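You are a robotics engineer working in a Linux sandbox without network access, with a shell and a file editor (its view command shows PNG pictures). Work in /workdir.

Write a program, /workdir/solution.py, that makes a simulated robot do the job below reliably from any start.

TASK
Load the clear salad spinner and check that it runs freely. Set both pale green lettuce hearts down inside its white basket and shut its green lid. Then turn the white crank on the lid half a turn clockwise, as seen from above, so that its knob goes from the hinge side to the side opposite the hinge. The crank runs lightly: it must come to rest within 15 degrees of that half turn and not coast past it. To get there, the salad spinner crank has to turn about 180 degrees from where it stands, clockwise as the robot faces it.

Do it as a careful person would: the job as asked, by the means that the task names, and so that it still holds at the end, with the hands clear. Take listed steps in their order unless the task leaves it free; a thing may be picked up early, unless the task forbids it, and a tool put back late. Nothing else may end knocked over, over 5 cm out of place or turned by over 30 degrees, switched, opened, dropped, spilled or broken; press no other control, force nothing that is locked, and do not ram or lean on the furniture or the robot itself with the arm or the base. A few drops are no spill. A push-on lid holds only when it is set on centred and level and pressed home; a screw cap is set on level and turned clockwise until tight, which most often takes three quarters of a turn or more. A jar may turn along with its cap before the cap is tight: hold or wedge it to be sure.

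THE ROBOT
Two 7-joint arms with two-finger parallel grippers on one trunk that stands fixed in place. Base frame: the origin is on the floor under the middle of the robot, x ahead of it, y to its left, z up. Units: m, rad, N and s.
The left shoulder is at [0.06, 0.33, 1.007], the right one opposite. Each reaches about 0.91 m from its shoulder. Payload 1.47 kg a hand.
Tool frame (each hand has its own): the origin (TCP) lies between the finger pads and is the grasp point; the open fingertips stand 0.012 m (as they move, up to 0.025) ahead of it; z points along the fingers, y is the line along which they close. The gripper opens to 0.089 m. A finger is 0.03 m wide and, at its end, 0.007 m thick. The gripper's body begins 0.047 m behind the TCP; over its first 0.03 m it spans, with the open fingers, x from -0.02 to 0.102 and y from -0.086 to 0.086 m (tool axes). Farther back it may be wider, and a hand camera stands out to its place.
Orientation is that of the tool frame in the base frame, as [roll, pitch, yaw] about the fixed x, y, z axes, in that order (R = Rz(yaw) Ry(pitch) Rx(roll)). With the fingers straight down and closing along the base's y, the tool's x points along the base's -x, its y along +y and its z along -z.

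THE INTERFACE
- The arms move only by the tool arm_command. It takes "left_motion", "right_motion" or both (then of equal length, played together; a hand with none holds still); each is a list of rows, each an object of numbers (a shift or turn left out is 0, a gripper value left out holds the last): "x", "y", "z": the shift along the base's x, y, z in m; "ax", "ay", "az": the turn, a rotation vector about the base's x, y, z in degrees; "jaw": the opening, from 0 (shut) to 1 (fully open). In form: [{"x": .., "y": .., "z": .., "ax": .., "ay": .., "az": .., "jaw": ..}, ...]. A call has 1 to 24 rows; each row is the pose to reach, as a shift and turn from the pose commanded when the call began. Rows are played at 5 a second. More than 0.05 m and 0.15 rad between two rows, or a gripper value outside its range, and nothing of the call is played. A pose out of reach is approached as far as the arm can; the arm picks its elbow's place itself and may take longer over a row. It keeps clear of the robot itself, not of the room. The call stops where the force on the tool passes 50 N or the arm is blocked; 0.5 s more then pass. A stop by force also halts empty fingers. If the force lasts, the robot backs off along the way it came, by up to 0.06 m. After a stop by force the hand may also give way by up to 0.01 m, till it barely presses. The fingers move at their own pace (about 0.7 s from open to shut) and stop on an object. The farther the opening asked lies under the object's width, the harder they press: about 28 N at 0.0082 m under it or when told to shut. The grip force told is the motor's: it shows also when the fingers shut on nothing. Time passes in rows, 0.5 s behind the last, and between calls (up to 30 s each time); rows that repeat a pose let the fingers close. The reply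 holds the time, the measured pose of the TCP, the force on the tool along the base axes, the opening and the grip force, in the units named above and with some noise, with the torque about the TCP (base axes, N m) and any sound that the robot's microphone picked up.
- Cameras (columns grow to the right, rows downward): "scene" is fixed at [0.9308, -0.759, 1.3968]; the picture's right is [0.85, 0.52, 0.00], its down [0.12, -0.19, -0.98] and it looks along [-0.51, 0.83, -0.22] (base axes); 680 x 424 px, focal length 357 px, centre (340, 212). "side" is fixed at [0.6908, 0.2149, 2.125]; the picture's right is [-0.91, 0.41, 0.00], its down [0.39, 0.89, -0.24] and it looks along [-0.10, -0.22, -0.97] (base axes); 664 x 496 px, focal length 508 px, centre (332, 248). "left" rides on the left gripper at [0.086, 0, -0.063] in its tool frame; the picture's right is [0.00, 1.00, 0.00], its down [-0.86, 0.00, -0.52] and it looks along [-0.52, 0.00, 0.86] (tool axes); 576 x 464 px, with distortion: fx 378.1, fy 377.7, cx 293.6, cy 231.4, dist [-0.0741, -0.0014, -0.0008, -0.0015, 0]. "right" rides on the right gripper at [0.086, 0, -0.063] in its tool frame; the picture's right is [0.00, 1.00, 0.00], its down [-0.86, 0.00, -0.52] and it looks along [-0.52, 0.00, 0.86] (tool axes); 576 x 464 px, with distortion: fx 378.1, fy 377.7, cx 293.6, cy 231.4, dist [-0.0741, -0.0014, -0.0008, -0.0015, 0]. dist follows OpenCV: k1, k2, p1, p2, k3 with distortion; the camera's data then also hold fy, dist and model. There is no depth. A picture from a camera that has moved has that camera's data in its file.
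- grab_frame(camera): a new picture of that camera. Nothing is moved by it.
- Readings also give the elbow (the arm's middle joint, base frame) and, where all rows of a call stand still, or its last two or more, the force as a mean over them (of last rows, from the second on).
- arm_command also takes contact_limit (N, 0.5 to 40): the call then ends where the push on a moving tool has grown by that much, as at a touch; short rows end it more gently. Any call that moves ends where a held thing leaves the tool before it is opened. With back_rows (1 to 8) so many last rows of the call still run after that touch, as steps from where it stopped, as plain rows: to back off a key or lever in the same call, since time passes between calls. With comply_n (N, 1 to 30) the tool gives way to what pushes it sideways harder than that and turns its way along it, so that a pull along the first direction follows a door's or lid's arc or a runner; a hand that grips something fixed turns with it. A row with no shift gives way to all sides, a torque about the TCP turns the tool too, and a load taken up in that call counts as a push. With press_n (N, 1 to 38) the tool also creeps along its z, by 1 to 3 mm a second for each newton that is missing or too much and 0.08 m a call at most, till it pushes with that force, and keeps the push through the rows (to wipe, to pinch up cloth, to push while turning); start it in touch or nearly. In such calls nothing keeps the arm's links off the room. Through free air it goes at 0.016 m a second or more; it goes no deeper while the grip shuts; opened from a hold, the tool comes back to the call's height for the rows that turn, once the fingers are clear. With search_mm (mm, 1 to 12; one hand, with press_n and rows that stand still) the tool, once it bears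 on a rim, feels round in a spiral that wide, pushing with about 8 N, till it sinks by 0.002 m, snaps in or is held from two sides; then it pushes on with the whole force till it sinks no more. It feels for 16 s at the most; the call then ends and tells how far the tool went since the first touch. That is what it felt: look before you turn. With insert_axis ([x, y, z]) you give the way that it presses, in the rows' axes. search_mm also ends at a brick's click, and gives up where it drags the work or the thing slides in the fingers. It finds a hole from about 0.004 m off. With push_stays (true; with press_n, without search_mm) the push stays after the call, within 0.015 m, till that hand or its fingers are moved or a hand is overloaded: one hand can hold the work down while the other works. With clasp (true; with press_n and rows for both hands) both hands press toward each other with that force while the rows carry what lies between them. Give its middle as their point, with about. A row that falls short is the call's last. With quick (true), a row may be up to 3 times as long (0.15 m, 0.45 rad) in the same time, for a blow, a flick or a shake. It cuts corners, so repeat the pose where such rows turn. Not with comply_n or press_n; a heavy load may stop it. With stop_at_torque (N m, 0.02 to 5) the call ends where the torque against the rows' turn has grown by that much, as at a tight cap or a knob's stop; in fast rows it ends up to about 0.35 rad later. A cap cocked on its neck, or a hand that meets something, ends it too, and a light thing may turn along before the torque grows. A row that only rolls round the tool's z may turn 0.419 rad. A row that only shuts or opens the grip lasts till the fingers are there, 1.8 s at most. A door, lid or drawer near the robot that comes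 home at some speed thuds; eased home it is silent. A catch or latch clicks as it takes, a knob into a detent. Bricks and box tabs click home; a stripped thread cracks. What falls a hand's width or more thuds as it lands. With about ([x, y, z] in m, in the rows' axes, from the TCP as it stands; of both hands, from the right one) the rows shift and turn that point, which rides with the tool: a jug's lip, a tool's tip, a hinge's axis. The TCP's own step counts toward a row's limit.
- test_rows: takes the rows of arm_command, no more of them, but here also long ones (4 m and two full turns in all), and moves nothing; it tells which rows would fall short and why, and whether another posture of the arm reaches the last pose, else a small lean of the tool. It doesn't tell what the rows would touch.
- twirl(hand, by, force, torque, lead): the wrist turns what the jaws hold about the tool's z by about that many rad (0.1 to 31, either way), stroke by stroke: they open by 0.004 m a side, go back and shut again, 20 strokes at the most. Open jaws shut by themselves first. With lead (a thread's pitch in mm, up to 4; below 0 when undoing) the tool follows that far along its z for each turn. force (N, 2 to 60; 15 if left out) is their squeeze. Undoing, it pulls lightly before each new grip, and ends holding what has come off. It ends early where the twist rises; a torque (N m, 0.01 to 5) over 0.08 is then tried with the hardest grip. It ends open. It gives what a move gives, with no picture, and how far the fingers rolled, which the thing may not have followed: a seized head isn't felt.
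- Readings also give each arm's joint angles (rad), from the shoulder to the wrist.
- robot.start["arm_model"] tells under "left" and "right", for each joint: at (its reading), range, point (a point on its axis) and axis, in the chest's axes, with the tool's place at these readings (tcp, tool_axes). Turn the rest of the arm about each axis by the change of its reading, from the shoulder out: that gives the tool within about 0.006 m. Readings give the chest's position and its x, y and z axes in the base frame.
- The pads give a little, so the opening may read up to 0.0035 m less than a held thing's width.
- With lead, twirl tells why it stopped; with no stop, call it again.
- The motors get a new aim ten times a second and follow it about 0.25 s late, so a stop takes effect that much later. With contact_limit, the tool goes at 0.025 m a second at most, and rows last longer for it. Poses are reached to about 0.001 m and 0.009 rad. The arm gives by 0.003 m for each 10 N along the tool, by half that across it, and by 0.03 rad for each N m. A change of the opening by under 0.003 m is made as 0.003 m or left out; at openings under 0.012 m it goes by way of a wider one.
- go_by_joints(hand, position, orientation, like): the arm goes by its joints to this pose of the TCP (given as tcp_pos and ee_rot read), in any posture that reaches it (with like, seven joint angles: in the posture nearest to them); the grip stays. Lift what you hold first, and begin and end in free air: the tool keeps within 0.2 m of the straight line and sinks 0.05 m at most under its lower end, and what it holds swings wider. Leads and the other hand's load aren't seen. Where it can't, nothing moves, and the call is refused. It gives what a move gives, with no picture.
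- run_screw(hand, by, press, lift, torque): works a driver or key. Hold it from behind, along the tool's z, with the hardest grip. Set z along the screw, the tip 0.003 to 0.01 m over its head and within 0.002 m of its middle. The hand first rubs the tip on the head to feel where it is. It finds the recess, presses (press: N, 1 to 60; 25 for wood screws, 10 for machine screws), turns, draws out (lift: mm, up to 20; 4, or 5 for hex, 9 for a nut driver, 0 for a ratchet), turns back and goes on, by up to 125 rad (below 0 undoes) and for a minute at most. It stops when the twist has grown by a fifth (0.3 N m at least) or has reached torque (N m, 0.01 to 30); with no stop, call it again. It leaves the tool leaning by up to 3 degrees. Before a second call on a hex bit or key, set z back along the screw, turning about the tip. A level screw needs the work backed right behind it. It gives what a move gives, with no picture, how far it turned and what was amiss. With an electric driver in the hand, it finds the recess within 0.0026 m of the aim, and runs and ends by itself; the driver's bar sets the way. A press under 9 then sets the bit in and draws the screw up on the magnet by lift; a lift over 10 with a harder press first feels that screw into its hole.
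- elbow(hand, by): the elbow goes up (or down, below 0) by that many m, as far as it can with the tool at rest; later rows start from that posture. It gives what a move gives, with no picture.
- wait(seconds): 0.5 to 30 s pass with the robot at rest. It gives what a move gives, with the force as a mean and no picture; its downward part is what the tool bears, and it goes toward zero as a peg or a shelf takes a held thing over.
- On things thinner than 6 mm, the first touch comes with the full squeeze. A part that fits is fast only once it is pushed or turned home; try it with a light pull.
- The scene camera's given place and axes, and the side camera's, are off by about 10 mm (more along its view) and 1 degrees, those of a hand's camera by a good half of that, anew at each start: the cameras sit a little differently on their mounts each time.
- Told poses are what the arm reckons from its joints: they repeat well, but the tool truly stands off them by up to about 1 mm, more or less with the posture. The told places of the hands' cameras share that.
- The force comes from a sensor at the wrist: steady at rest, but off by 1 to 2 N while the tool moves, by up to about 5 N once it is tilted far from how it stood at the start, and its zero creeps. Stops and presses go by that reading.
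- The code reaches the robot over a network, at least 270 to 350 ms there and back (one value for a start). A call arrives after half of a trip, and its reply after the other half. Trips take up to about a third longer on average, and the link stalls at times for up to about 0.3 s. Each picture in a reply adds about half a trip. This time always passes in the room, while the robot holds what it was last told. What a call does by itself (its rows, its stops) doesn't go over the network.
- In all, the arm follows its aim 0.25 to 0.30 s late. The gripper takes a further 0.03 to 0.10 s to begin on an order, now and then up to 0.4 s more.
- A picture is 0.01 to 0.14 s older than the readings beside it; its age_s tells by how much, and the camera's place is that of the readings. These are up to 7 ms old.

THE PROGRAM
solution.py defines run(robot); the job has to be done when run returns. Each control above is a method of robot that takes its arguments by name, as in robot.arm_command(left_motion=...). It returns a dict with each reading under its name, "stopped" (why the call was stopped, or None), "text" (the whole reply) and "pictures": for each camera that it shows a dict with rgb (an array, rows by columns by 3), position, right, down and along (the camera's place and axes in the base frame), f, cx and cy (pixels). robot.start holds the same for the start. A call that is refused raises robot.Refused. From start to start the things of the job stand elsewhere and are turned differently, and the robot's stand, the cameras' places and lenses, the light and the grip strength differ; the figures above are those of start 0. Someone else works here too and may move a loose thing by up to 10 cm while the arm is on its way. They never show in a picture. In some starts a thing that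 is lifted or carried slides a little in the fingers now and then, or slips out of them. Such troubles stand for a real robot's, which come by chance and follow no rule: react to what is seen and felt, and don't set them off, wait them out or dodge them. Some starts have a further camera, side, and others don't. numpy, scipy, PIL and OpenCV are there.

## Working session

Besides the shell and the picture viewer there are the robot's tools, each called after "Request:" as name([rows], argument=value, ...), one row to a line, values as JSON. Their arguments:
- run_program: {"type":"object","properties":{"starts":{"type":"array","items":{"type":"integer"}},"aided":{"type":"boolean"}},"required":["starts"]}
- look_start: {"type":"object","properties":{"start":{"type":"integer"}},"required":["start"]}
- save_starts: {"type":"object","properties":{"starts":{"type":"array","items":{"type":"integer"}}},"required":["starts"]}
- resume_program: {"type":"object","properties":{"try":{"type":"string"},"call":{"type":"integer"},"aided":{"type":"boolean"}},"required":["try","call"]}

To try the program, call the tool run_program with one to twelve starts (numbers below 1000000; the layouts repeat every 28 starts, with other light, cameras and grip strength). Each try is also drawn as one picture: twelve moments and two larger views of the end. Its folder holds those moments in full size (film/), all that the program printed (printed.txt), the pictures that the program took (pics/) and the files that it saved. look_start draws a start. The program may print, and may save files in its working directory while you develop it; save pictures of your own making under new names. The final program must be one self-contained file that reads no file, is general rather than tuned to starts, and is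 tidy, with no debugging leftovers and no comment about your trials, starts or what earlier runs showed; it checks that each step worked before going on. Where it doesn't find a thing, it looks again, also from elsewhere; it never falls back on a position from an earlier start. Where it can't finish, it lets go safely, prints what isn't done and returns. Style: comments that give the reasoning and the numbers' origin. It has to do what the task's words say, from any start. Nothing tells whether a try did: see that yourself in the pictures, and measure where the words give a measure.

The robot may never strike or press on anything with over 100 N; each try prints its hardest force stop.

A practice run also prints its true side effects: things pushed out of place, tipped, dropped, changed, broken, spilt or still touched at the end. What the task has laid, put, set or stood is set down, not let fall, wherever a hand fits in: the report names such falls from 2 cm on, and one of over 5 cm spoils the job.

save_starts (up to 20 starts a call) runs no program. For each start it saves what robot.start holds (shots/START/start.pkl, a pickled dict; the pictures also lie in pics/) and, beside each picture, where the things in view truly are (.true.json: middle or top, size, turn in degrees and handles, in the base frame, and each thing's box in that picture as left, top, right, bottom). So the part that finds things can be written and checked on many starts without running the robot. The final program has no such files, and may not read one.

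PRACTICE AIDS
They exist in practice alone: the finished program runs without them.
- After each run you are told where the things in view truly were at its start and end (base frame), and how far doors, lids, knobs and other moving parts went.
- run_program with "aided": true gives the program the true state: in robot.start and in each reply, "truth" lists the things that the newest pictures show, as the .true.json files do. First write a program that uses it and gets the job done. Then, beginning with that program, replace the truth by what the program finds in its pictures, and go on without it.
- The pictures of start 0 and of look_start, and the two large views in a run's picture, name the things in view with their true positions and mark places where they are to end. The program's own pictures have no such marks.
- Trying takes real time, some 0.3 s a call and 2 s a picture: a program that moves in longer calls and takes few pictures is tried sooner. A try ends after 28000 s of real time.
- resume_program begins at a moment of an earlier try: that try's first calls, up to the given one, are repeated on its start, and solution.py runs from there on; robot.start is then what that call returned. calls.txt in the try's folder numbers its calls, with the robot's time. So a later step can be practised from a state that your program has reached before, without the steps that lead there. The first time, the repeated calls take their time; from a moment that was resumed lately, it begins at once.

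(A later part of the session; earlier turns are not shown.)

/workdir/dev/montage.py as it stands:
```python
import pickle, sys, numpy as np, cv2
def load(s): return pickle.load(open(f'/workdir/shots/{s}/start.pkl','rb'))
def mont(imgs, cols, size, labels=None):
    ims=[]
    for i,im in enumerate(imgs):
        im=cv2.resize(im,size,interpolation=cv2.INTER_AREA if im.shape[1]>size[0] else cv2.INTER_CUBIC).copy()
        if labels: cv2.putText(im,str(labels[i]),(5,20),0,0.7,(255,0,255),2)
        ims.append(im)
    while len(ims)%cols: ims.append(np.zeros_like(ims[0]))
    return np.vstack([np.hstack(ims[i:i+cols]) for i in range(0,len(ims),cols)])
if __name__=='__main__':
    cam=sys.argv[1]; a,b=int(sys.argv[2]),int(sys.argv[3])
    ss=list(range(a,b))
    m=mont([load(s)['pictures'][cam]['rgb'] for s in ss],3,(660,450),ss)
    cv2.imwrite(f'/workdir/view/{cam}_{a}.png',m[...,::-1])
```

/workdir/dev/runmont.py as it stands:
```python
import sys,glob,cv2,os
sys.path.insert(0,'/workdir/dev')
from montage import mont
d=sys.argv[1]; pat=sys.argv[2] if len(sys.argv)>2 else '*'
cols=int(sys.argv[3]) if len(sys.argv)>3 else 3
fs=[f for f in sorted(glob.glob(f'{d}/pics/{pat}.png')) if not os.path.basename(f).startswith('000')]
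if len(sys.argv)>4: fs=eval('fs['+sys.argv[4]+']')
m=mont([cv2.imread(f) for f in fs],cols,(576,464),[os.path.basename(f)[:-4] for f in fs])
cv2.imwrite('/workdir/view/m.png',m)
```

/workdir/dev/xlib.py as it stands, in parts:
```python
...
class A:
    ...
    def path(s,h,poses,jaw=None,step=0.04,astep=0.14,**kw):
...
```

Request:
run_program(starts=[8,20,25,27,3,18], aided=true)

```text
start 8: the program ran to its end; ended at 54 s after 30 calls; force stops 0; side effects: none; picture: runs/008_start8/film.png
truly, at the start (base frame, m): lettuce heart middle [0.618, 0.408, 0.932], turned -4.0 degrees; salad spinner basket inside top [0.65, 0.05, 0.926], turned -90.0 degrees; lettuce heart middle [0.73, -0.423, 0.93], turned 86.0 degrees; salad spinner lid middle [0.782, 0.05, 1.172], turned to 90.0 degrees (shut 0.0, open 100.0); salad spinner crank middle [0.808, 0.05, 1.137], turned to -90.0 degrees (shut 0.0, open 360.0)
truly, at the end (base frame, m): lettuce heart middle [0.618, 0.408, 0.932], turned -4.0 degrees; salad spinner basket inside top [0.65, 0.05, 0.926], turned -90.0 degrees; lettuce heart middle [0.73, -0.423, 0.93], turned 86.0 degrees; salad spinner lid middle [0.782, 0.05, 1.172], turned to 90.0 degrees (shut 0.0, open 100.0); salad spinner crank middle [0.808, 0.05, 1.137], turned to -90.0 degrees (shut 0.0, open 360.0)
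truly, parts that move: salad spinner lid turns from 0 (shut) to 100 (open) degrees: 90 at the start, 90 to 90 on the way, 90 at the end; salad spinner crank turns from 0 (shut) to 360 (open) degrees: -90 at the start, -90 to -90 on the way, -90 at the end; salad spinner basket turns from 0 (shut) to 360 (open) degrees: -0 at the start, -0 to -0 on the way, -0 at the end; peninsula top drawer slides from 0 (shut) to 408 (open) mm: 0 at the start, 0 to 0 on the way, 0 at the end; nutcracker lever turns from 0 (shut) to 105 (open) degrees: 105 at the start, 105 to 105 on the way, 105 at the end; coffee mill crank turns from 0 (shut) to 360 (open) degrees: 0 at the start, 0 to 0 on the way, 0 at the end
 [ 0.3303 -0.3302  1.3301] err [ 0.0003 -0.0002  0.0001] 0.26 None F [-0.3, 0.0, 0.6] M [-0.01, -0.05, -0.01] w 0.0887 0.1 q [0.616, -0.3, -0.375, 1.166, -0.14, 2.25, -1.4]
go right 10 t 20.0 p [ 0.4201 -0.2197  1.3594] err [ 0.0001  0.0003 -0.0006] 0.47 None F [0.3, 0.4, -0.1] M [-0.05, 0.0, -0.03] w 0.0887 0.1 q [0.387, -0.777, -0.182, 2.033, 0.389, 0.953, -0.583]
go right 5 t 22.3 p [ 0.4494 -0.3603  1.3603] err [-0.0006 -0.0003  0.0003] 0.08 None F [-0.2, 0.2, 0.3] M [-0.03, 0.0, -0.02] w 0.0887 0.2 q [0.01, -0.602, -0.094, 1.773, 0.077, 1.194, -0.178]
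go right 7 t 25.0 p [ 0.3    -0.4198  1.3597] err [ 0.      0.0002 -0.0003] 0.2 None F [0.2, -0.3, 0.6] M [0.07, 0.05, -0.01] w 0.0887 0.0 q [-0.463, -0.979, 0.176, 1.955, -0.225, 1.363, 0.44]
go right 6 t 27.6 p [ 0.3302 -0.3298  1.3605] err [0.0002 0.0002 0.0005] 0.24 None F [0.4, -0.5, 0.5] M [0.04, 0.09, 0.04] w 0.0887 0.2 q [-0.019, -0.913, 0.005, 1.897, 0.014, 1.375, -0.009]
go left 8 t 30.1 p [0.5246 0.3956 1.1472] err [ 0.0001  0.0007 -0.0003] 0.33 None F [-1.1, -0.2, -2.3] M [0.06, -0.4, 0.03] w 0.0887 0.1 q [0.236, -0.585, -0.319, 2.381, -0.382, 0.557, 0.274]
go left 6 t 32.8 p [0.5074 0.4764 1.1276] err [-0.     -0.0008 -0.0002] 0.32 None F [-0.6, -1.0, -2.3] M [-0.05, -0.31, 0.15] w 0.0887 0.0 q [0.815, -1.007, -1.063, 2.286, -0.239, 0.712, -0.745]
go left 10 t 36.2 p [0.5306 0.3117 1.1275] err [-0.0001  0.0006 -0.0003] 0.13 None F [-0.8, 1.0, -3.8] M [0.26, -0.42, -0.14] w 0.0887 0.1 q [-0.663, -0.569, 0.826, 2.262, -0.543, 0.796, 1.323]
go left 8 t 39.4 p [0.3291 0.3298 1.3616] err [-0.0009 -0.0002  0.0016] 0.4 None F [-0.5, 0.1, -2.9] M [-0.01, -0.4, 0.02] w 0.0887 0.0 q [0.154, -0.916, -0.035, 1.894, -0.112, 1.382, 0.089]
go right 10 t 43.1 p [ 0.6369 -0.4099  1.1464] err [0.0004 0.0001 0.0009] 0.51 None F [0.2, 0.0, -0.1] M [-0.01, -0.01, -0.01] w 0.0887 0.0 q [-0.077, -0.161, -0.058, 2.061, -0.028, 0.454, 0.014]
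go right 6 t 46.6 p [ 0.6419 -0.3265  1.125 ] err [-0.0007 -0.0003 -0.0008] 0.3 None F [0.4, 0.4, 0.4] M [0.02, 0.05, -0.07] w 0.0887 0.0 q [-0.19, 0.003, 0.449, 1.885, -1.042, 1.002, 1.581]
go right 10 t 50.1 p [ 0.6198 -0.4924  1.1256] err [ 0.0003 -0.0001 -0.0002] 0.23 None F [-0.5, 0.3, -0.9] M [0.01, -0.13, -0.09] w 0.0887 0.1 q [1.187, -0.567, -1.422, 1.944, 0.283, 0.672, -1.127]
go right 11 t 53.7 p [ 0.3301 -0.3298  1.3595] err [ 0.0001  0.0002 -0.0005] 0.52 None F [0.4, 0.0, 0.0] M [-0.02, 0.03, -0.03] w 0.0887 0.1 q [0.024, -0.923, -0.002, 1.911, -0.024, 1.363, 0.024]

start 20: the program crashed; ended at 8 s after 7 calls; force stops 0; side effects: none; picture: runs/008_start20/film.png
truly, at the start (base frame, m): lettuce heart middle [0.701, -0.172, 0.932], turned 154.0 degrees; salad spinner basket inside top [0.46, -0.46, 0.926], turned -135.0 degrees; lettuce heart middle [0.178, -0.6, 0.93], turned -100.0 degrees; salad spinner lid middle [0.553, -0.553, 1.172], turned to 90.0 degrees (shut 0.0, open 100.0); salad spinner crank middle [0.572, -0.572, 1.137], turned to -90.0 degrees (shut 0.0, open 360.0); salad spinner basket middle [0.46, -0.46, 0.958], turned to -0.0 degrees (shut 0.0, open 360.0); salad spinner middle [0.464, -0.464, 0.975], turned -135.0 degrees
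truly, at the end (base frame, m): lettuce heart middle [0.701, -0.172, 0.932], turned 154.0 degrees; salad spinner basket inside top [0.46, -0.46, 0.926], turned -135.0 degrees; lettuce heart middle [0.178, -0.6, 0.93], turned -100.0 degrees; salad spinner lid middle [0.553, -0.553, 1.172], turned to 90.0 degrees (shut 0.0, open 100.0); salad spinner crank middle [0.572, -0.572, 1.137], turned to -90.0 degrees (shut 0.0, open 360.0); salad spinner basket middle [0.46, -0.46, 0.958], turned to -0.0 degrees (shut 0.0, open 360.0); salad spinner middle [0.464, -0.464, 0.975], turned -135.0 degrees
truly, parts that move: salad spinner lid turns from 0 (shut) to 100 (open) degrees: 90 at the start, 90 to 90 on the way, 90 at the end; salad spinner crank turns from 0 (shut) to 360 (open) degrees: -90 at the start, -90 to -90 on the way, -90 at the end; salad spinner basket turns from 0 (shut) to 360 (open) degrees: -0 at the start, -0 to -0 on the way, -0 at the end
go left 12 t 2.6 p [0.3295 0.33   1.3015] err [-0.0005  0.     -0.0285] 25.22 None F [0.2, 0.0, 0.4] M [0.03, 0.02, 0.01] w 0.0888 0.2 q [-2.274, -0.948, 0.412, 1.208, 0.864, 2.695, 3.061]
    >> left hand out of reach, approached as far as the arm can: row 9 (row 9: the arm would meet the robot's body; short by 0.003 m and 0.052 rad)
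go left 12 t 3.7 p [0.3291 0.3302 1.3016] err [-0.0909  0.1102 -0.0584] 93.34 None F [0.2, 0.0, 0.2] M [0.01, 0.02, 0.0] w 0.0888 0.0 q [-2.272, -0.946, 0.414, 1.208, 0.864, 2.693, 3.061]
    >> left hand out of reach, approached as far as the arm can: row 1 (row 1: the arm would meet the robot's body; short by 0.013 m and 0.14 rad)
go left 15 t 5.5 p [0.3291 0.3301 1.3016] err [-0.1209 -0.0299 -0.0584] 116.15 None F [0.2, 0.0, 0.0] M [0.01, 0.03, 0.01] w 0.0888 0.0 q [-2.272, -0.946, 0.414, 1.208, 0.864, 2.693, 3.061]
    >> left hand out of reach, approached as far as the arm can: row 1 (row 1: the arm would meet the robot's body; short by 0.009 m and 0.14 rad)
go left 20 t 7.2 p [0.3291 0.3301 1.3016] err [ 0.0277 -0.0856 -0.0556] 154.3 None F [0.2, -0.1, 0.3] M [0.03, 0.03, 0.01] w 0.0888 0.0 q [-2.272, -0.946, 0.414, 1.208, 0.864, 2.693, 3.061]
    >> left hand out of reach, approached as far as the arm can: row 1 (row 1: the arm would meet the robot's body; short by 0.005 m and 0.14 rad)
Traceback (most recent call last):
  File "solution.py", line 10, in run
    a.go(h,(0.30,s*0.42,1.36),orient(s*45,50)); a.snap(h)
    ~~~~^^^^^^^^^^^^^^^^^^^^^^^^^^^^^^^^^^^^^^
  File "/workdir/dev/xlib.py", line 42, in go
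    s.path(h,[(p,R)],**kw)
    ~~~~~~^^^^^^^^^^^^^^^^
  File "/workdir/dev/xlib.py", line 32, in path
    s.last=s.r.arm_command(**{h+'_motion':rows},**kw)
           ~~~~~~~~~~~~~~~^^^^^^^^^^^^^^^^^^^^^^^^^^^
Refused: row 1 steps farther than a row can; nothing moved

start 25: the program ran to its end; ended at 53 s after 30 calls; force stops 0; side effects: none; picture: runs/008_start25/film.png
truly, at the start (base frame, m): lettuce heart middle [0.675, 0.39, 0.932], turned 64.0 degrees; salad spinner basket inside top [0.65, -0.05, 0.926], turned -90.0 degrees; lettuce heart middle [0.824, -0.272, 0.93], turned 9.0 degrees; salad spinner lid middle [0.782, -0.05, 1.172], turned to 90.0 degrees (shut 0.0, open 100.0); salad spinner crank middle [0.808, -0.05, 1.137], turned to -90.0 degrees (shut 0.0, open 360.0)
truly, at the end (base frame, m): lettuce heart middle [0.675, 0.39, 0.932], turned 64.0 degrees; salad spinner basket inside top [0.65, -0.05, 0.926], turned -90.0 degrees; lettuce heart middle [0.824, -0.272, 0.93], turned 9.0 degrees; salad spinner lid middle [0.782, -0.05, 1.172], turned to 90.0 degrees (shut 0.0, open 100.0); salad spinner crank middle [0.808, -0.05, 1.137], turned to -90.0 degrees (shut 0.0, open 360.0)
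truly, parts that move: salad spinner lid turns from 0 (shut) to 100 (open) degrees: 90 at the start, 90 to 90 on the way, 90 at the end; salad spinner crank turns from 0 (shut) to 360 (open) degrees: -90 at the start, -90 to -90 on the way, -90 at the end; dumpling press lever turns from 0 (shut) to 105 (open) degrees: 105 at the start, 105 to 105 on the way, 105 at the end; salad spinner basket turns from 0 (shut) to 360 (open) degrees: -0 at the start, -0 to -0 on the way, -0 at the end; coffee mill crank turns from 0 (shut) to 360 (open) degrees: 0 at the start, 0 to 0 on the way, 0 at the end; nutcracker lever turns from 0 (shut) to 105 (open) degrees: 105 at the start, 105 to 105 on the way, 105 at the end; coffee mill drawer slides from 0 (shut) to 75 (open) mm: 0 at the start, 0 to 0 on the way, 0 at the end
t 16.9 p [ 0.3295 -0.33    1.3299] err [-0.0005  0.     -0.0001] 0.18 None F [-0.1, 0.1, 0.0] M [-0.01, 0.0, -0.01] w 0.0888 0.0 q [0.616, -0.304, -0.374, 1.168, -0.14, 2.25, -1.398]
go right 10 t 19.7 p [ 0.4209 -0.2205  1.3601] err [ 0.0009 -0.0005  0.0001] 0.23 None F [-0.1, -0.1, 0.0] M [-0.06, 0.0, -0.02] w 0.0888 0.1 q [0.382, -0.773, -0.18, 2.028, 0.389, 0.956, -0.578]
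go right 5 t 22.1 p [ 0.4497 -0.3597  1.3599] err [-0.0003  0.0003 -0.0001] 0.19 None F [-0.3, -0.2, 0.3] M [-0.02, 0.01, 0.04] w 0.0888 0.0 q [0.009, -0.602, -0.093, 1.775, 0.077, 1.19, -0.178]
go right 7 t 24.9 p [ 0.2996 -0.4196  1.3597] err [-0.0004  0.0004 -0.0003] 0.2 None F [-0.2, -0.1, 0.3] M [0.03, 0.04, 0.06] w 0.0888 0.1 q [-0.463, -0.979, 0.176, 1.955, -0.223, 1.363, 0.436]
go right 6 t 27.4 p [ 0.3299 -0.3292  1.3608] err [-0.0001  0.0008  0.0008] 0.29 None F [0.0, 0.3, 0.0] M [-0.03, 0.0, 0.01] w 0.0888 0.1 q [-0.023, -0.915, 0.009, 1.897, 0.012, 1.375, -0.012]
go left 9 t 30.2 p [0.5817 0.3811 1.1468] err [ 0.0007  0.0003 -0.0007] 0.42 None F [-0.4, -0.5, 0.7] M [0.06, 0.03, 0.09] w 0.0888 0.1 q [0.311, -0.386, -0.367, 2.236, -0.3, 0.494, 0.208]
go left 6 t 32.9 p [0.5668 0.4635 1.1281] err [-0.0006 -0.0002  0.0003] 0.44 None F [-0.4, -0.1, 0.5] M [0.07, 0.01, 0.08] w 0.0888 0.1 q [0.991, -0.796, -1.182, 2.142, -0.012, 0.66, -0.915]
go left 10 t 36.4 p [0.5842 0.2963 1.128 ] err [ 0.0005 -0.0006  0.0002] 0.4 None F [-0.2, -0.5, 0.1] M [0.04, -0.02, 0.07] w 0.0888 0.1 q [-0.857, -0.405, 1.025, 2.105, -0.642, 0.787, 1.374]
go left 9 t 39.6 p [0.33   0.3297 1.3594] err [ 0.     -0.0003 -0.0006] 0.33 None F [0.3, -0.8, 0.2] M [0.09, 0.04, 0.12] w 0.0888 0.1 q [0.094, -0.916, -0.021, 1.899, -0.07, 1.379, 0.063]
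go right 12 t 42.9 p [ 0.7298 -0.2783  1.1456] err [-0.      0.0008  0.0001] 0.36 None F [-0.1, 0.2, 0.0] M [-0.06, 0.01, -0.01] w 0.0888 0.1 q [-0.005, 0.141, 0.089, 1.717, -0.031, 0.501, 0.03]
go right 6 t 45.6 p [ 0.7173 -0.1961  1.1265] err [-0.0007 -0.0001  0.0007] 0.16 None F [0.0, 0.1, 0.3] M [0.02, 0.07, 0.04] w 0.0888 0.0 q [0.442, 0.29, -0.042, 1.536, -0.988, 0.977, 1.468]
go right 10 t 49.2 p [ 0.7313 -0.3643  1.1259] err [ 0.0006 -0.0011  0.0001] 0.25 None F [-0.1, -0.3, 0.1] M [-0.04, 0.0, -0.01] w 0.0888 0.0 q [-0.656, 0.321, 0.494, 1.548, 0.834, 0.888, -1.405]
go right 12 t 53.1 p [ 0.3291 -0.3298  1.3597] err [-0.0009  0.0002 -0.0003] 0.23 None F [0.1, -0.1, 0.4] M [-0.01, 0.05, 0.04] w 0.0888 0.0 q [-0.878, -0.976, 0.152, 1.866, 0.632, 1.581, -0.525]

start 27: the program ran to its end; ended at 53 s after 30 calls; force stops 0; side effects: none; picture: runs/008_start27/film.png
truly, at the start (base frame, m): lettuce heart middle [0.666, 0.419, 0.932], turned 61.0 degrees; salad spinner basket inside top [0.7, 0.0, 0.926], turned -90.0 degrees; lettuce heart middle [0.596, -0.466, 0.93], turned 153.0 degrees; salad spinner lid middle [0.832, 0.0, 1.172], turned to 90.0 degrees (shut 0.0, open 100.0); salad spinner crank middle [0.858, 0.0, 1.137], turned to -90.0 degrees (shut 0.0, open 360.0)
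truly, at the end (base frame, m): lettuce heart middle [0.666, 0.419, 0.932], turned 61.0 degrees; salad spinner basket inside top [0.7, 0.0, 0.926], turned -90.0 degrees; lettuce heart middle [0.596, -0.466, 0.93], turned 153.0 degrees; salad spinner lid middle [0.832, 0.0, 1.172], turned to 90.0 degrees (shut 0.0, open 100.0); salad spinner crank middle [0.858, 0.0, 1.137], turned to -90.0 degrees (shut 0.0, open 360.0)
truly, parts that move: salad spinner lid turns from 0 (shut) to 100 (open) degrees: 90 at the start, 90 to 90 on the way, 90 at the end; salad spinner crank turns from 0 (shut) to 360 (open) degrees: -90 at the start, -90 to -90 on the way, -90 at the end; salad spinner basket turns from 0 (shut) to 360 (open) degrees: -0 at the start, -0 to -0 on the way, -0 at the end; peninsula top drawer slides from 0 (shut) to 408 (open) mm: 0 at the start, 0 to 0 on the way, 0 at the end; dumpling press lever turns from 0 (shut) to 105 (open) degrees: 105 at the start, 105 to 105 on the way, 105 at the end
7.7 p [ 0.3306 -0.3298  1.33  ] err [0.0006 0.0002 0.    ] 0.29 None F [-0.2, -0.1, -0.5] M [0.01, -0.04, -0.02] w 0.0889 0.0 q [0.616, -0.293, -0.377, 1.157, -0.14, 2.257, -1.4]
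go right 10 t 20.6 p [ 0.4196 -0.2209  1.3603] err [-0.0004 -0.0009  0.0003] 0.3 None F [-0.9, -0.5, -0.6] M [0.09, -0.12, -0.04] w 0.0889 0.0 q [0.384, -0.782, -0.178, 2.037, 0.382, 0.946, -0.571]
go right 5 t 23.0 p [ 0.4502 -0.3598  1.3601] err [0.0002 0.0002 0.0001] 0.11 None F [-0.7, -0.3, -0.9] M [0.04, -0.16, 0.03] w 0.0889 0.0 q [0.016, -0.599, -0.098, 1.77, 0.073, 1.196, -0.175]
go right 7 t 25.9 p [ 0.2989 -0.4192  1.36  ] err [-0.0011  0.0008  0.    ] 0.14 None F [0.0, -0.2, -0.8] M [-0.02, -0.07, 0.03] w 0.0889 0.0 q [-0.456, -0.977, 0.175, 1.95, -0.227, 1.37, 0.438]
go right 6 t 28.4 p [ 0.3305 -0.3304  1.36  ] err [ 0.0005 -0.0004  0.    ] 0.21 None F [-0.8, -0.4, -0.3] M [0.04, -0.11, 0.04] w 0.0889 0.0 q [-0.016, -0.916, 0.005, 1.901, 0.007, 1.37, -0.009]
go left 9 t 31.2 p [0.5732 0.4055 1.147 ] err [ 0.0006  0.0002 -0.0005] 0.45 None F [0.7, 0.4, 0.7] M [-0.05, 0.13, -0.04] w 0.0889 0.1 q [0.288, -0.41, -0.389, 2.253, -0.33, 0.494, 0.23]
go left 6 t 33.8 p [0.5545 0.4861 1.1275] err [-0.0005 -0.0013 -0.0003] 0.16 None F [0.8, 0.2, 0.5] M [0.01, 0.11, -0.08] w 0.0889 0.0 q [0.941, -0.841, -1.169, 2.161, -0.084, 0.66, -0.867]
go left 10 t 37.2 p [0.5797 0.3231 1.1287] err [0.0004 0.0016 0.0009] 0.43 None F [0.4, 0.3, 0.4] M [-0.05, 0.07, 0.0] w 0.0889 0.1 q [-0.798, -0.372, 0.937, 2.11, -0.688, 0.819, 1.403]
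go left 9 t 40.4 p [0.3296 0.3291 1.3591] err [-0.0004 -0.0009 -0.0009] 0.4 None F [0.7, 0.2, 0.1] M [-0.03, 0.07, -0.03] w 0.0889 0.1 q [0.115, -0.927, -0.024, 1.913, -0.086, 1.367, 0.072]
go right 8 t 43.0 p [ 0.5039 -0.4434  1.146 ] err [-0.0006 -0.0006  0.0005] 0.34 None F [-0.8, -0.6, -0.1] M [0.07, -0.09, 0.1] w 0.0889 0.0 q [-0.155, -0.597, -0.084, 2.424, -0.091, 0.527, 0.061]
go right 6 t 45.5 p [ 0.5203 -0.3598  1.1251] err [ 0.0005  0.0004 -0.0007] 0.48 None F [0.0, -0.3, -0.1] M [0.01, -0.02, 0.01] w 0.0889 0.0 q [-0.846, -0.667, 0.876, 2.297, -0.4, 0.768, 1.23]
go right 11 t 49.2 p [ 0.4785 -0.5224  1.1257] err [-0.      0.0003 -0.0001] 0.69 None F [-0.8, -0.4, -0.8] M [0.09, -0.16, 0.0] w 0.0889 0.1 q [0.644, -0.993, -1.038, 2.318, -0.166, 0.712, -0.819]
go right 9 t 52.5 p [ 0.3306 -0.3302  1.36  ] err [ 0.0006 -0.0002  0.    ] 0.53 None F [-0.3, -0.5, -0.6] M [0.06, -0.09, 0.05] w 0.0889 0.1 q [0.124, -0.913, -0.024, 1.894, -0.098, 1.382, 0.087]

start 3: the program ran to its end; ended at 53 s after 30 calls; force stops 0; side effects: none; picture: runs/008_start3/film.png
truly, at the start (base frame, m): lettuce heart middle [0.376, 0.557, 0.932], turned 26.0 degrees; salad spinner basket inside top [0.495, 0.424, 0.926], turned -45.0 degrees; lettuce heart middle [0.684, 0.123, 0.93], turned 27.0 degrees; salad spinner lid middle [0.589, 0.518, 1.172], turned to 90.0 degrees (shut 0.0, open 100.0); salad spinner crank middle [0.607, 0.536, 1.137], turned to -90.0 degrees (shut 0.0, open 360.0); salad spinner basket middle [0.495, 0.424, 0.958], turned to -0.0 degrees (shut 0.0, open 360.0); salad spinner middle [0.499, 0.429, 0.975], turned -45.0 degrees
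truly, at the end (base frame, m): lettuce heart middle [0.376, 0.557, 0.932], turned 26.0 degrees; salad spinner basket inside top [0.495, 0.424, 0.926], turned -45.0 degrees; lettuce heart middle [0.684, 0.123, 0.93], turned 27.0 degrees; salad spinner lid middle [0.589, 0.518, 1.172], turned to 90.0 degrees (shut 0.0, open 100.0); salad spinner crank middle [0.607, 0.536, 1.137], turned to -90.0 degrees (shut 0.0, open 360.0); salad spinner basket middle [0.495, 0.424, 0.958], turned to -0.0 degrees (shut 0.0, open 360.0); salad spinner middle [0.499, 0.429, 0.975], turned -45.0 degrees
truly, parts that move: salad spinner lid turns from 0 (shut) to 100 (open) degrees: 90 at the start, 90 to 90 on the way, 90 at the end; salad spinner crank turns from 0 (shut) to 360 (open) degrees: -90 at the start, -90 to -90 on the way, -90 at the end; salad spinner basket turns from 0 (shut) to 360 (open) degrees: -0 at the start, -0 to -0 on the way, -0 at the end; coffee mill crank turns from 0 (shut) to 360 (open) degrees: 0 at the start, 0 to 0 on the way, 0 at the end; peninsula top drawer slides from 0 (shut) to 408 (open) mm: 0 at the start, 0 to 0 on the way, 0 at the end; dumpling press lever turns from 0 (shut) to 105 (open) degrees: 105 at the start, 105 to 105 on the way, 105 at the end; coffee mill drawer slides from 0 (shut) to 75 (open) mm: 0 at the start, 0 to 0 on the way, 0 at the end
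17.4 p [ 0.33   -0.3303  1.3304] err [ 0.     -0.0003  0.0004] 0.5 None F [0.0, 0.1, 0.2] M [-0.02, 0.01, 0.0] w 0.0889 0.0 q [0.689, -0.312, -0.41, 1.168, -0.162, 2.251, -1.372]
go right 10 t 20.3 p [ 0.4199 -0.2198  1.3597] err [-0.0001  0.0002 -0.0003] 0.41 None F [0.5, 0.0, 0.1] M [0.03, 0.02, 0.04] w 0.0889 0.0 q [0.447, -0.791, -0.206, 2.04, 0.335, 0.934, -0.543]
go right 5 t 22.7 p [ 0.4497 -0.3602  1.3606] err [-0.0003 -0.0002  0.0006] 0.34 None F [-0.1, 0.1, 0.3] M [-0.01, 0.05, -0.01] w 0.0889 0.1 q [0.073, -0.602, -0.127, 1.77, 0.038, 1.194, -0.154]
go right 7 t 25.6 p [ 0.3006 -0.4201  1.3579] err [ 0.0006 -0.0001 -0.0021] 0.25 None F [-0.3, 0.0, 0.4] M [0.02, 0.05, 0.02] w 0.0889 0.1 q [-0.408, -0.969, 0.166, 1.955, -0.264, 1.375, 0.475]
go right 6 t 28.2 p [ 0.3295 -0.3293  1.362 ] err [-0.0005  0.0007  0.002 ] 0.16 None F [0.0, 0.3, 0.3] M [-0.03, 0.05, -0.02] w 0.0889 0.1 q [0.031, -0.916, -0.005, 1.895, -0.023, 1.374, 0.024]
go left 7 t 30.5 p [0.2992 0.5024 1.1472] err [-0.0001  0.0005 -0.0003] 0.41 None F [-1.2, 1.2, -2.7] M [0.05, -0.35, -0.18] w 0.0889 0.0 q [-0.19, -1.297, -0.204, 2.677, -0.487, 1.016, 0.401]
go left 6 t 33.2 p [0.2464 0.5666 1.1278] err [ 0.0005 -0.0002 -0.    ] 0.36 None F [0.4, 3.4, -2.2] M [-0.32, -0.23, -0.42] w 0.0889 0.0 q [0.077, -1.693, -0.799, 2.562, -0.538, 1.192, -0.44]
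go left 10 t 36.6 p [0.344  0.4303 1.1284] err [ 0.0002 -0.0003  0.0006] 0.64 None F [-1.2, 0.6, -2.5] M [0.25, -0.18, -0.18] w 0.0889 0.1 q [-0.611, -1.065, 0.586, 2.567, -0.374, 1.126, 1.234]
go left 10 t 40.1 p [0.3298 0.3293 1.3602] err [-0.0002 -0.0007  0.0002] 0.47 None F [0.3, 2.0, -2.4] M [-0.21, -0.21, -0.23] w 0.0889 0.1 q [0.166, -0.92, -0.04, 1.901, -0.117, 1.379, 0.099]
go left 10 t 43.0 p [0.5945 0.1536 1.145 ] err [ 0.0001  0.0009 -0.0005] 0.37 None F [0.6, 2.8, -1.2] M [-0.33, -0.06, -0.32] w 0.0889 0.1 q [0.33, -0.227, -0.01, 2.131, 0.002, 0.449, 0.002]
go left 6 t 45.7 p [0.6152 0.2329 1.126 ] err [-0.0004 -0.0011  0.0002] 0.26 None F [3.0, 3.2, -0.3] M [-0.29, 0.25, -0.53] w 0.0889 0.1 q [0.634, -0.072, -0.696, 1.946, 0.993, 0.981, -1.567]
go left 10 t 49.3 p [0.5629 0.0752 1.1257] err [ 0.0001  0.0003 -0.0001] 0.21 None F [-0.8, 2.4, -2.9] M [-0.08, -0.39, -0.33] w 0.0889 0.1 q [-0.894, -0.595, 1.326, 2.012, -0.271, 0.667, 1.126]
go left 11 t 53.0 p [0.3295 0.3312 1.3604] err [-0.0005  0.0012  0.0004] 0.24 None F [0.4, 2.3, -2.3] M [-0.26, -0.19, -0.25] w 0.0889 0.0 q [0.049, -0.916, -0.012, 1.897, -0.038, 1.377, 0.026]

start 18: the program ran to its end; ended at 52 s after 30 calls; force stops 0; side effects: none; picture: runs/008_start18/film.png
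truly, at the start (base frame, m): lettuce heart middle [0.703, 0.396, 0.932], turned -88.0 degrees; salad spinner basket inside top [0.65, 0.0, 0.926], turned -90.0 degrees; lettuce heart middle [0.589, -0.476, 0.93], turned -116.0 degrees; salad spinner lid middle [0.782, 0.0, 1.172], turned to 90.0 degrees (shut 0.0, open 100.0); salad spinner crank middle [0.808, 0.0, 1.137], turned to -90.0 degrees (shut 0.0, open 360.0)
truly, at the end (base frame, m): lettuce heart middle [0.703, 0.396, 0.932], turned -88.0 degrees; salad spinner basket inside top [0.65, 0.0, 0.926], turned -90.0 degrees; lettuce heart middle [0.589, -0.476, 0.93], turned -116.0 degrees; salad spinner lid middle [0.782, 0.0, 1.172], turned to 90.0 degrees (shut 0.0, open 100.0); salad spinner crank middle [0.808, 0.0, 1.137], turned to -90.0 degrees (shut 0.0, open 360.0)
truly, parts that move: salad spinner lid turns from 0 (shut) to 100 (open) degrees: 90 at the start, 90 to 90 on the way, 90 at the end; salad spinner crank turns from 0 (shut) to 360 (open) degrees: -90 at the start, -90 to -90 on the way, -90 at the end; dumpling press lever turns from 0 (shut) to 105 (open) degrees: 105 at the start, 105 to 105 on the way, 105 at the end; salad spinner basket turns from 0 (shut) to 360 (open) degrees: -0 at the start, -0 to -0 on the way, -0 at the end; peninsula top drawer slides from 0 (shut) to 408 (open) mm: 0 at the start, 0 to 0 on the way, 0 at the end
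 p [ 0.3304 -0.3294  1.3308] err [0.0004 0.0006 0.0008] 0.36 None F [0.1, 0.3, -0.3] M [-0.02, 0.02, 0.01] w 0.0888 0.0 q [0.616, -0.297, -0.374, 1.161, -0.14, 2.253, -1.398]
go right 10 t 20.2 p [ 0.4199 -0.2209  1.3592] err [-0.0001 -0.0009 -0.0008] 0.58 None F [-1.9, -0.5, -0.6] M [0.1, -0.2, -0.13] w 0.0888 0.1 q [0.386, -0.78, -0.183, 2.037, 0.391, 0.949, -0.588]
go right 5 t 22.6 p [ 0.4494 -0.3596  1.3601] err [-0.0006  0.0004  0.0001] 0.41 None F [-1.9, -0.5, 0.2] M [0.05, -0.17, 0.04] w 0.0888 0.2 q [0.005, -0.602, -0.091, 1.773, 0.077, 1.194, -0.169]
go right 7 t 25.3 p [ 0.2996 -0.4199  1.3601] err [-0.0004  0.0001  0.0001] 0.39 None F [-1.3, -1.8, 1.1] M [0.25, -0.03, 0.23] w 0.0888 0.1 q [-0.459, -0.976, 0.175, 1.95, -0.225, 1.368, 0.431]
go right 6 t 27.9 p [ 0.3303 -0.33    1.3601] err [0.0003 0.     0.0001] 0.36 None F [-1.7, -1.2, 0.0] M [0.14, -0.18, 0.11] w 0.0888 0.1 q [-0.023, -0.915, 0.007, 1.899, 0.012, 1.374, -0.01]
go left 9 t 30.5 p [0.6093 0.3864 1.1475] err [0.0002 0.     0.    ] 0.23 None F [0.2, 1.0, 2.2] M [-0.13, 0.24, -0.11] w 0.0888 0.0 q [0.337, -0.286, -0.405, 2.15, -0.253, 0.478, 0.178]
go left 6 t 33.2 p [0.5948 0.4689 1.1271] err [-0.0003 -0.0003 -0.0007] 0.26 None F [0.9, 1.7, 1.3] M [-0.05, 0.23, -0.22] w 0.0888 0.1 q [1.073, -0.66, -1.278, 2.047, 0.175, 0.663, -1.052]
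go left 10 t 36.6 p [0.6129 0.3042 1.1288] err [0.0007 0.0018 0.001 ] 0.29 None F [-0.7, 2.1, 3.1] M [-0.44, 0.21, -0.25] w 0.0888 0.1 q [-0.829, -0.194, 1.051, 1.99, -0.862, 0.897, 1.501]
go left 10 t 40.0 p [0.3296 0.3281 1.359 ] err [-0.0004 -0.0019 -0.001 ] 0.35 None F [1.2, 1.7, 1.9] M [-0.19, 0.32, -0.19] w 0.0888 0.1 q [0.106, -0.92, -0.023, 1.904, -0.077, 1.375, 0.063]
go right 8 t 42.5 p [ 0.498  -0.4511  1.1449] err [ 0.     -0.0002 -0.0006] 0.23 None F [-1.6, -1.5, 0.0] M [0.17, -0.15, 0.17] w 0.0888 0.0 q [-0.176, -0.611, -0.082, 2.433, -0.096, 0.536, 0.068]
go right 6 t 45.0 p [ 0.5149 -0.3693  1.1258] err [-0.0001 -0.0007 -0.    ] 0.34 None F [-1.2, -2.0, 0.7] M [0.25, -0.07, 0.26] w 0.0888 0.1 q [-0.845, -0.682, 0.859, 2.314, -0.407, 0.764, 1.232]
go right 11 t 48.6 p [ 0.4706 -0.5285  1.1257] err [ 0.0002  0.0017 -0.0001] 0.51 None F [-1.6, -0.6, -0.8] M [0.1, -0.21, -0.02] w 0.0888 0.1 q [0.616, -1.007, -1.028, 2.327, -0.185, 0.723, -0.799]
go right 9 t 51.7 p [ 0.33   -0.331   1.3601] err [ 0.     -0.001   0.0001] 0.55 None F [-1.6, -1.2, -0.1] M [0.12, -0.15, 0.12] w 0.0888 0.0 q [0.122, -0.913, -0.026, 1.894, -0.094, 1.384, 0.084]
```

```bash
cd /workdir; python3 -c "
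import pickle,numpy as np
for s in list(range(28))+[31,32,33,34]:
    d=pickle.load(open(f'shots/{s}/start.pkl','rb'))
    print(s,np.round(d['left_joint angles'],1),np.round(d['left_ee_rot'],1),np.round(d['right_joint angles'],1),np.round(d['right_ee_rot'],1))
"
```

```text
0 [ 1.5 -0.9 -0.6  1.7 -0.5  2.2 -2.3] [ 3.1 -0.  -3.1] [ 1.1 -0.7 -0.5  1.7 -0.4  2.  -2.6] [3.1 0.  3.1]
1 [ 1.8 -0.8 -0.9  1.4 -0.7  2.1 -2.5] [3.1 0.  3.1] [-0.9 -0.7  0.4  1.7  0.3  2.   2.7] [-3.1  0.  -3.1]
2 [ 1.5 -0.9 -0.6  1.7 -0.5  2.2 -2.3] [-3.1  0.   3.1] [ 1.1 -0.7 -0.5  1.7 -0.3  2.  -2.6] [-3.1  0.   3.1]
3 [ 1.4 -0.8 -0.6  1.7 -0.5  2.1 -2.4] [-3.1  0.  -3.1] [ 1.1 -0.7 -0.5  1.7 -0.4  2.  -2.6] [ 3.1  0.  -3.1]
4 [ 1.8 -0.8 -0.9  1.4 -0.7  2.1 -2.5] [ 3.1  0.  -3.1] [-0.9 -0.7  0.4  1.7  0.3  2.   2.7] [3.1 0.  3.1]
5 [ 1.5 -0.9 -0.6  1.7 -0.5  2.2 -2.3] [ 3.1  0.  -3.1] [ 1.1 -0.7 -0.5  1.7 -0.3  2.  -2.6] [-3.1 -0.  -3.1]
6 [ 1.8 -0.8 -0.9  1.4 -0.7  2.1 -2.5] [3.1 0.  3.1] [-0.9 -0.7  0.4  1.7  0.3  2.   2.7] [3.1 0.  3.1]
7 [ 1.5 -0.9 -0.6  1.7 -0.5  2.2 -2.3] [-3.1  0.  -3.1] [ 1.1 -0.7 -0.5  1.7 -0.4  2.  -2.6] [-3.1  0.   3.1]
8 [ 1.5 -0.9 -0.6  1.7 -0.5  2.2 -2.3] [ 3.1  0.  -3.1] [ 1.1 -0.7 -0.5  1.7 -0.3  2.  -2.6] [3.1 0.  3.1]
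9 [ 1.8 -0.8 -0.9  1.4 -0.7  2.1 -2.5] [-3.1  0.  -3.1] [-0.9 -0.7  0.4  1.7  0.3  2.   2.7] [3.1 0.  3.1]
10 [-1.1 -0.7  0.5  1.7  0.4  2.   2.6] [-3.1  0.  -3.1] [ 1.1 -0.7 -0.5  1.7 -0.4  2.  -2.6] [-3.1 -0.   3.1]
11 [ 2.1 -1.  -0.7  1.4 -0.9  2.4 -2.3] [3.1 0.  3.1] [ 1.1 -0.7 -0.5  1.7 -0.3  2.  -2.6] [ 3.1  0.  -3.1]
12 [ 1.5 -0.9 -0.6  1.7 -0.5  2.2 -2.3] [-3.1  0.  -3.1] [ 1.1 -0.7 -0.5  1.7 -0.3  2.  -2.6] [ 3.1  0.  -3.1]
13 [ 1.5 -0.9 -0.6  1.7 -0.5  2.2 -2.3] [ 3.1 -0.  -3.1] [ 1.1 -0.7 -0.5  1.7 -0.4  2.  -2.6] [-3.1  0.   3.1]
14 [ 1.5 -0.9 -0.6  1.7 -0.5  2.2 -2.3] [-3.1  0.  -3.1] [ 1.1 -0.7 -0.5  1.7 -0.4  2.  -2.6] [-3.1  0.   3.1]
15 [ 1.5 -0.9 -0.6  1.7 -0.5  2.2 -2.3] [-3.1  0.  -3.1] [ 1.1 -0.7 -0.5  1.7 -0.3  2.  -2.6] [ 3.1  0.  -3.1]
16 [ 1.5 -0.9 -0.6  1.7 -0.5  2.2 -2.3] [-3.1  0.   3.1] [ 1.1 -0.7 -0.5  1.7 -0.3  2.  -2.6] [3.1 0.  3.1]
17 [ 1.5 -0.9 -0.6  1.7 -0.5  2.2 -2.3] [-3.1  0.   3.1] [ 1.1 -0.7 -0.5  1.7 -0.3  2.  -2.6] [-3.1 -0.   3.1]
18 [ 1.5 -0.9 -0.6  1.7 -0.5  2.2 -2.3] [-3.1  0.  -3.1] [ 1.1 -0.7 -0.5  1.7 -0.4  2.  -2.6] [-3.1  0.  -3.1]
19 [-1.1 -0.7  0.5  1.7  0.4  2.   2.6] [-3.1  0.  -3.1] [ 1.1 -0.7 -0.5  1.7 -0.3  2.  -2.6] [-3.1  0.  -3.1]
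20 [-0.9 -0.7  0.5  1.7  0.3  2.   2.7] [-3.1  0.  -3.1] [ 1.1 -0.7 -0.5  1.7 -0.3  2.  -2.6] [-3.1 -0.   3.1]
21 [ 1.5 -0.9 -0.6  1.7 -0.5  2.2 -2.3] [-3.1  0.  -3.1] [ 1.1 -0.7 -0.5  1.7 -0.3  2.  -2.6] [ 3.1  0.  -3.1]
22 [ 1.5 -0.9 -0.6  1.7 -0.5  2.2 -2.3] [-3.1  0.  -3.1] [ 1.1 -0.7 -0.5  1.7 -0.4  2.  -2.6] [-3.1  0.  -3.1]
23 [ 1.8 -0.7 -0.9  1.4 -0.7  2.1 -2.5] [ 3.1 -0.   3.1] [-0.9 -0.7  0.4  1.7  0.3  2.   2.7] [3.1 0.  3.1]
24 [ 1.8 -0.8 -0.9  1.4 -0.7  2.1 -2.5] [-3.1  0.  -3.1] [-0.9 -0.7  0.4  1.7  0.3  2.   2.7] [ 3.1  0.  -3.1]
25 [ 1.5 -0.9 -0.6  1.7 -0.5  2.2 -2.3] [-3.1  0.   3.1] [ 1.1 -0.7 -0.5  1.7 -0.4  2.  -2.6] [-3.1  0.   3.1]
26 [ 1.5 -0.9 -0.6  1.7 -0.5  2.2 -2.3] [-3.1  0.   3.1] [ 1.1 -0.7 -0.5  1.7 -0.4  2.  -2.6] [-3.1  0.   3.1]
27 [ 1.5 -0.9 -0.6  1.7 -0.5  2.2 -2.3] [-3.1  0.  -3.1] [ 1.1 -0.7 -0.5  1.7 -0.3  2.  -2.6] [ 3.1  0.  -3.1]
31 [ 1.4 -0.8 -0.6  1.7 -0.5  2.1 -2.4] [3.1 0.  3.1] [ 1.1 -0.7 -0.5  1.7 -0.4  2.  -2.6] [-3.1 -0.   3.1]
32 [ 1.8 -0.8 -0.9  1.4 -0.7  2.1 -2.5] [3.1 0.  3.1] [-0.9 -0.7  0.4  1.7  0.3  2.   2.7] [ 3.1  0.  -3.1]
33 [ 1.5 -0.9 -0.6  1.7 -0.5  2.2 -2.3] [-3.1 -0.   3.1] [ 1.1 -0.7 -0.5  1.7 -0.4  2.  -2.6] [-3.1 -0.   3.1]
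34 [ 1.5 -0.9 -0.6  1.7 -0.5  2.2 -2.3] [-3.1  0.  -3.1] [ 1.1 -0.7 -0.5  1.7 -0.4  2.  -2.6] [-3.1  0.  -3.1]
```

```bash
cd /workdir; python3 - <<'E'
import sys,pickle,cv2
sys.path.insert(0,'dev')
from montage import mont
L=pickle.load(open('runs/008_start8/log.pkl','rb'))
M=pickle.load(open('runs/008_start25/log.pkl','rb'))
ims=[e['pic']['rgb'] for e in L[2:]]+[e['pic']['rgb'] for e in M[-4:]]
cv2.imwrite('view/m.png',mont(ims,4,(432,348),list(range(16)))[...,::-1])
E
```

```text
(no output)
```

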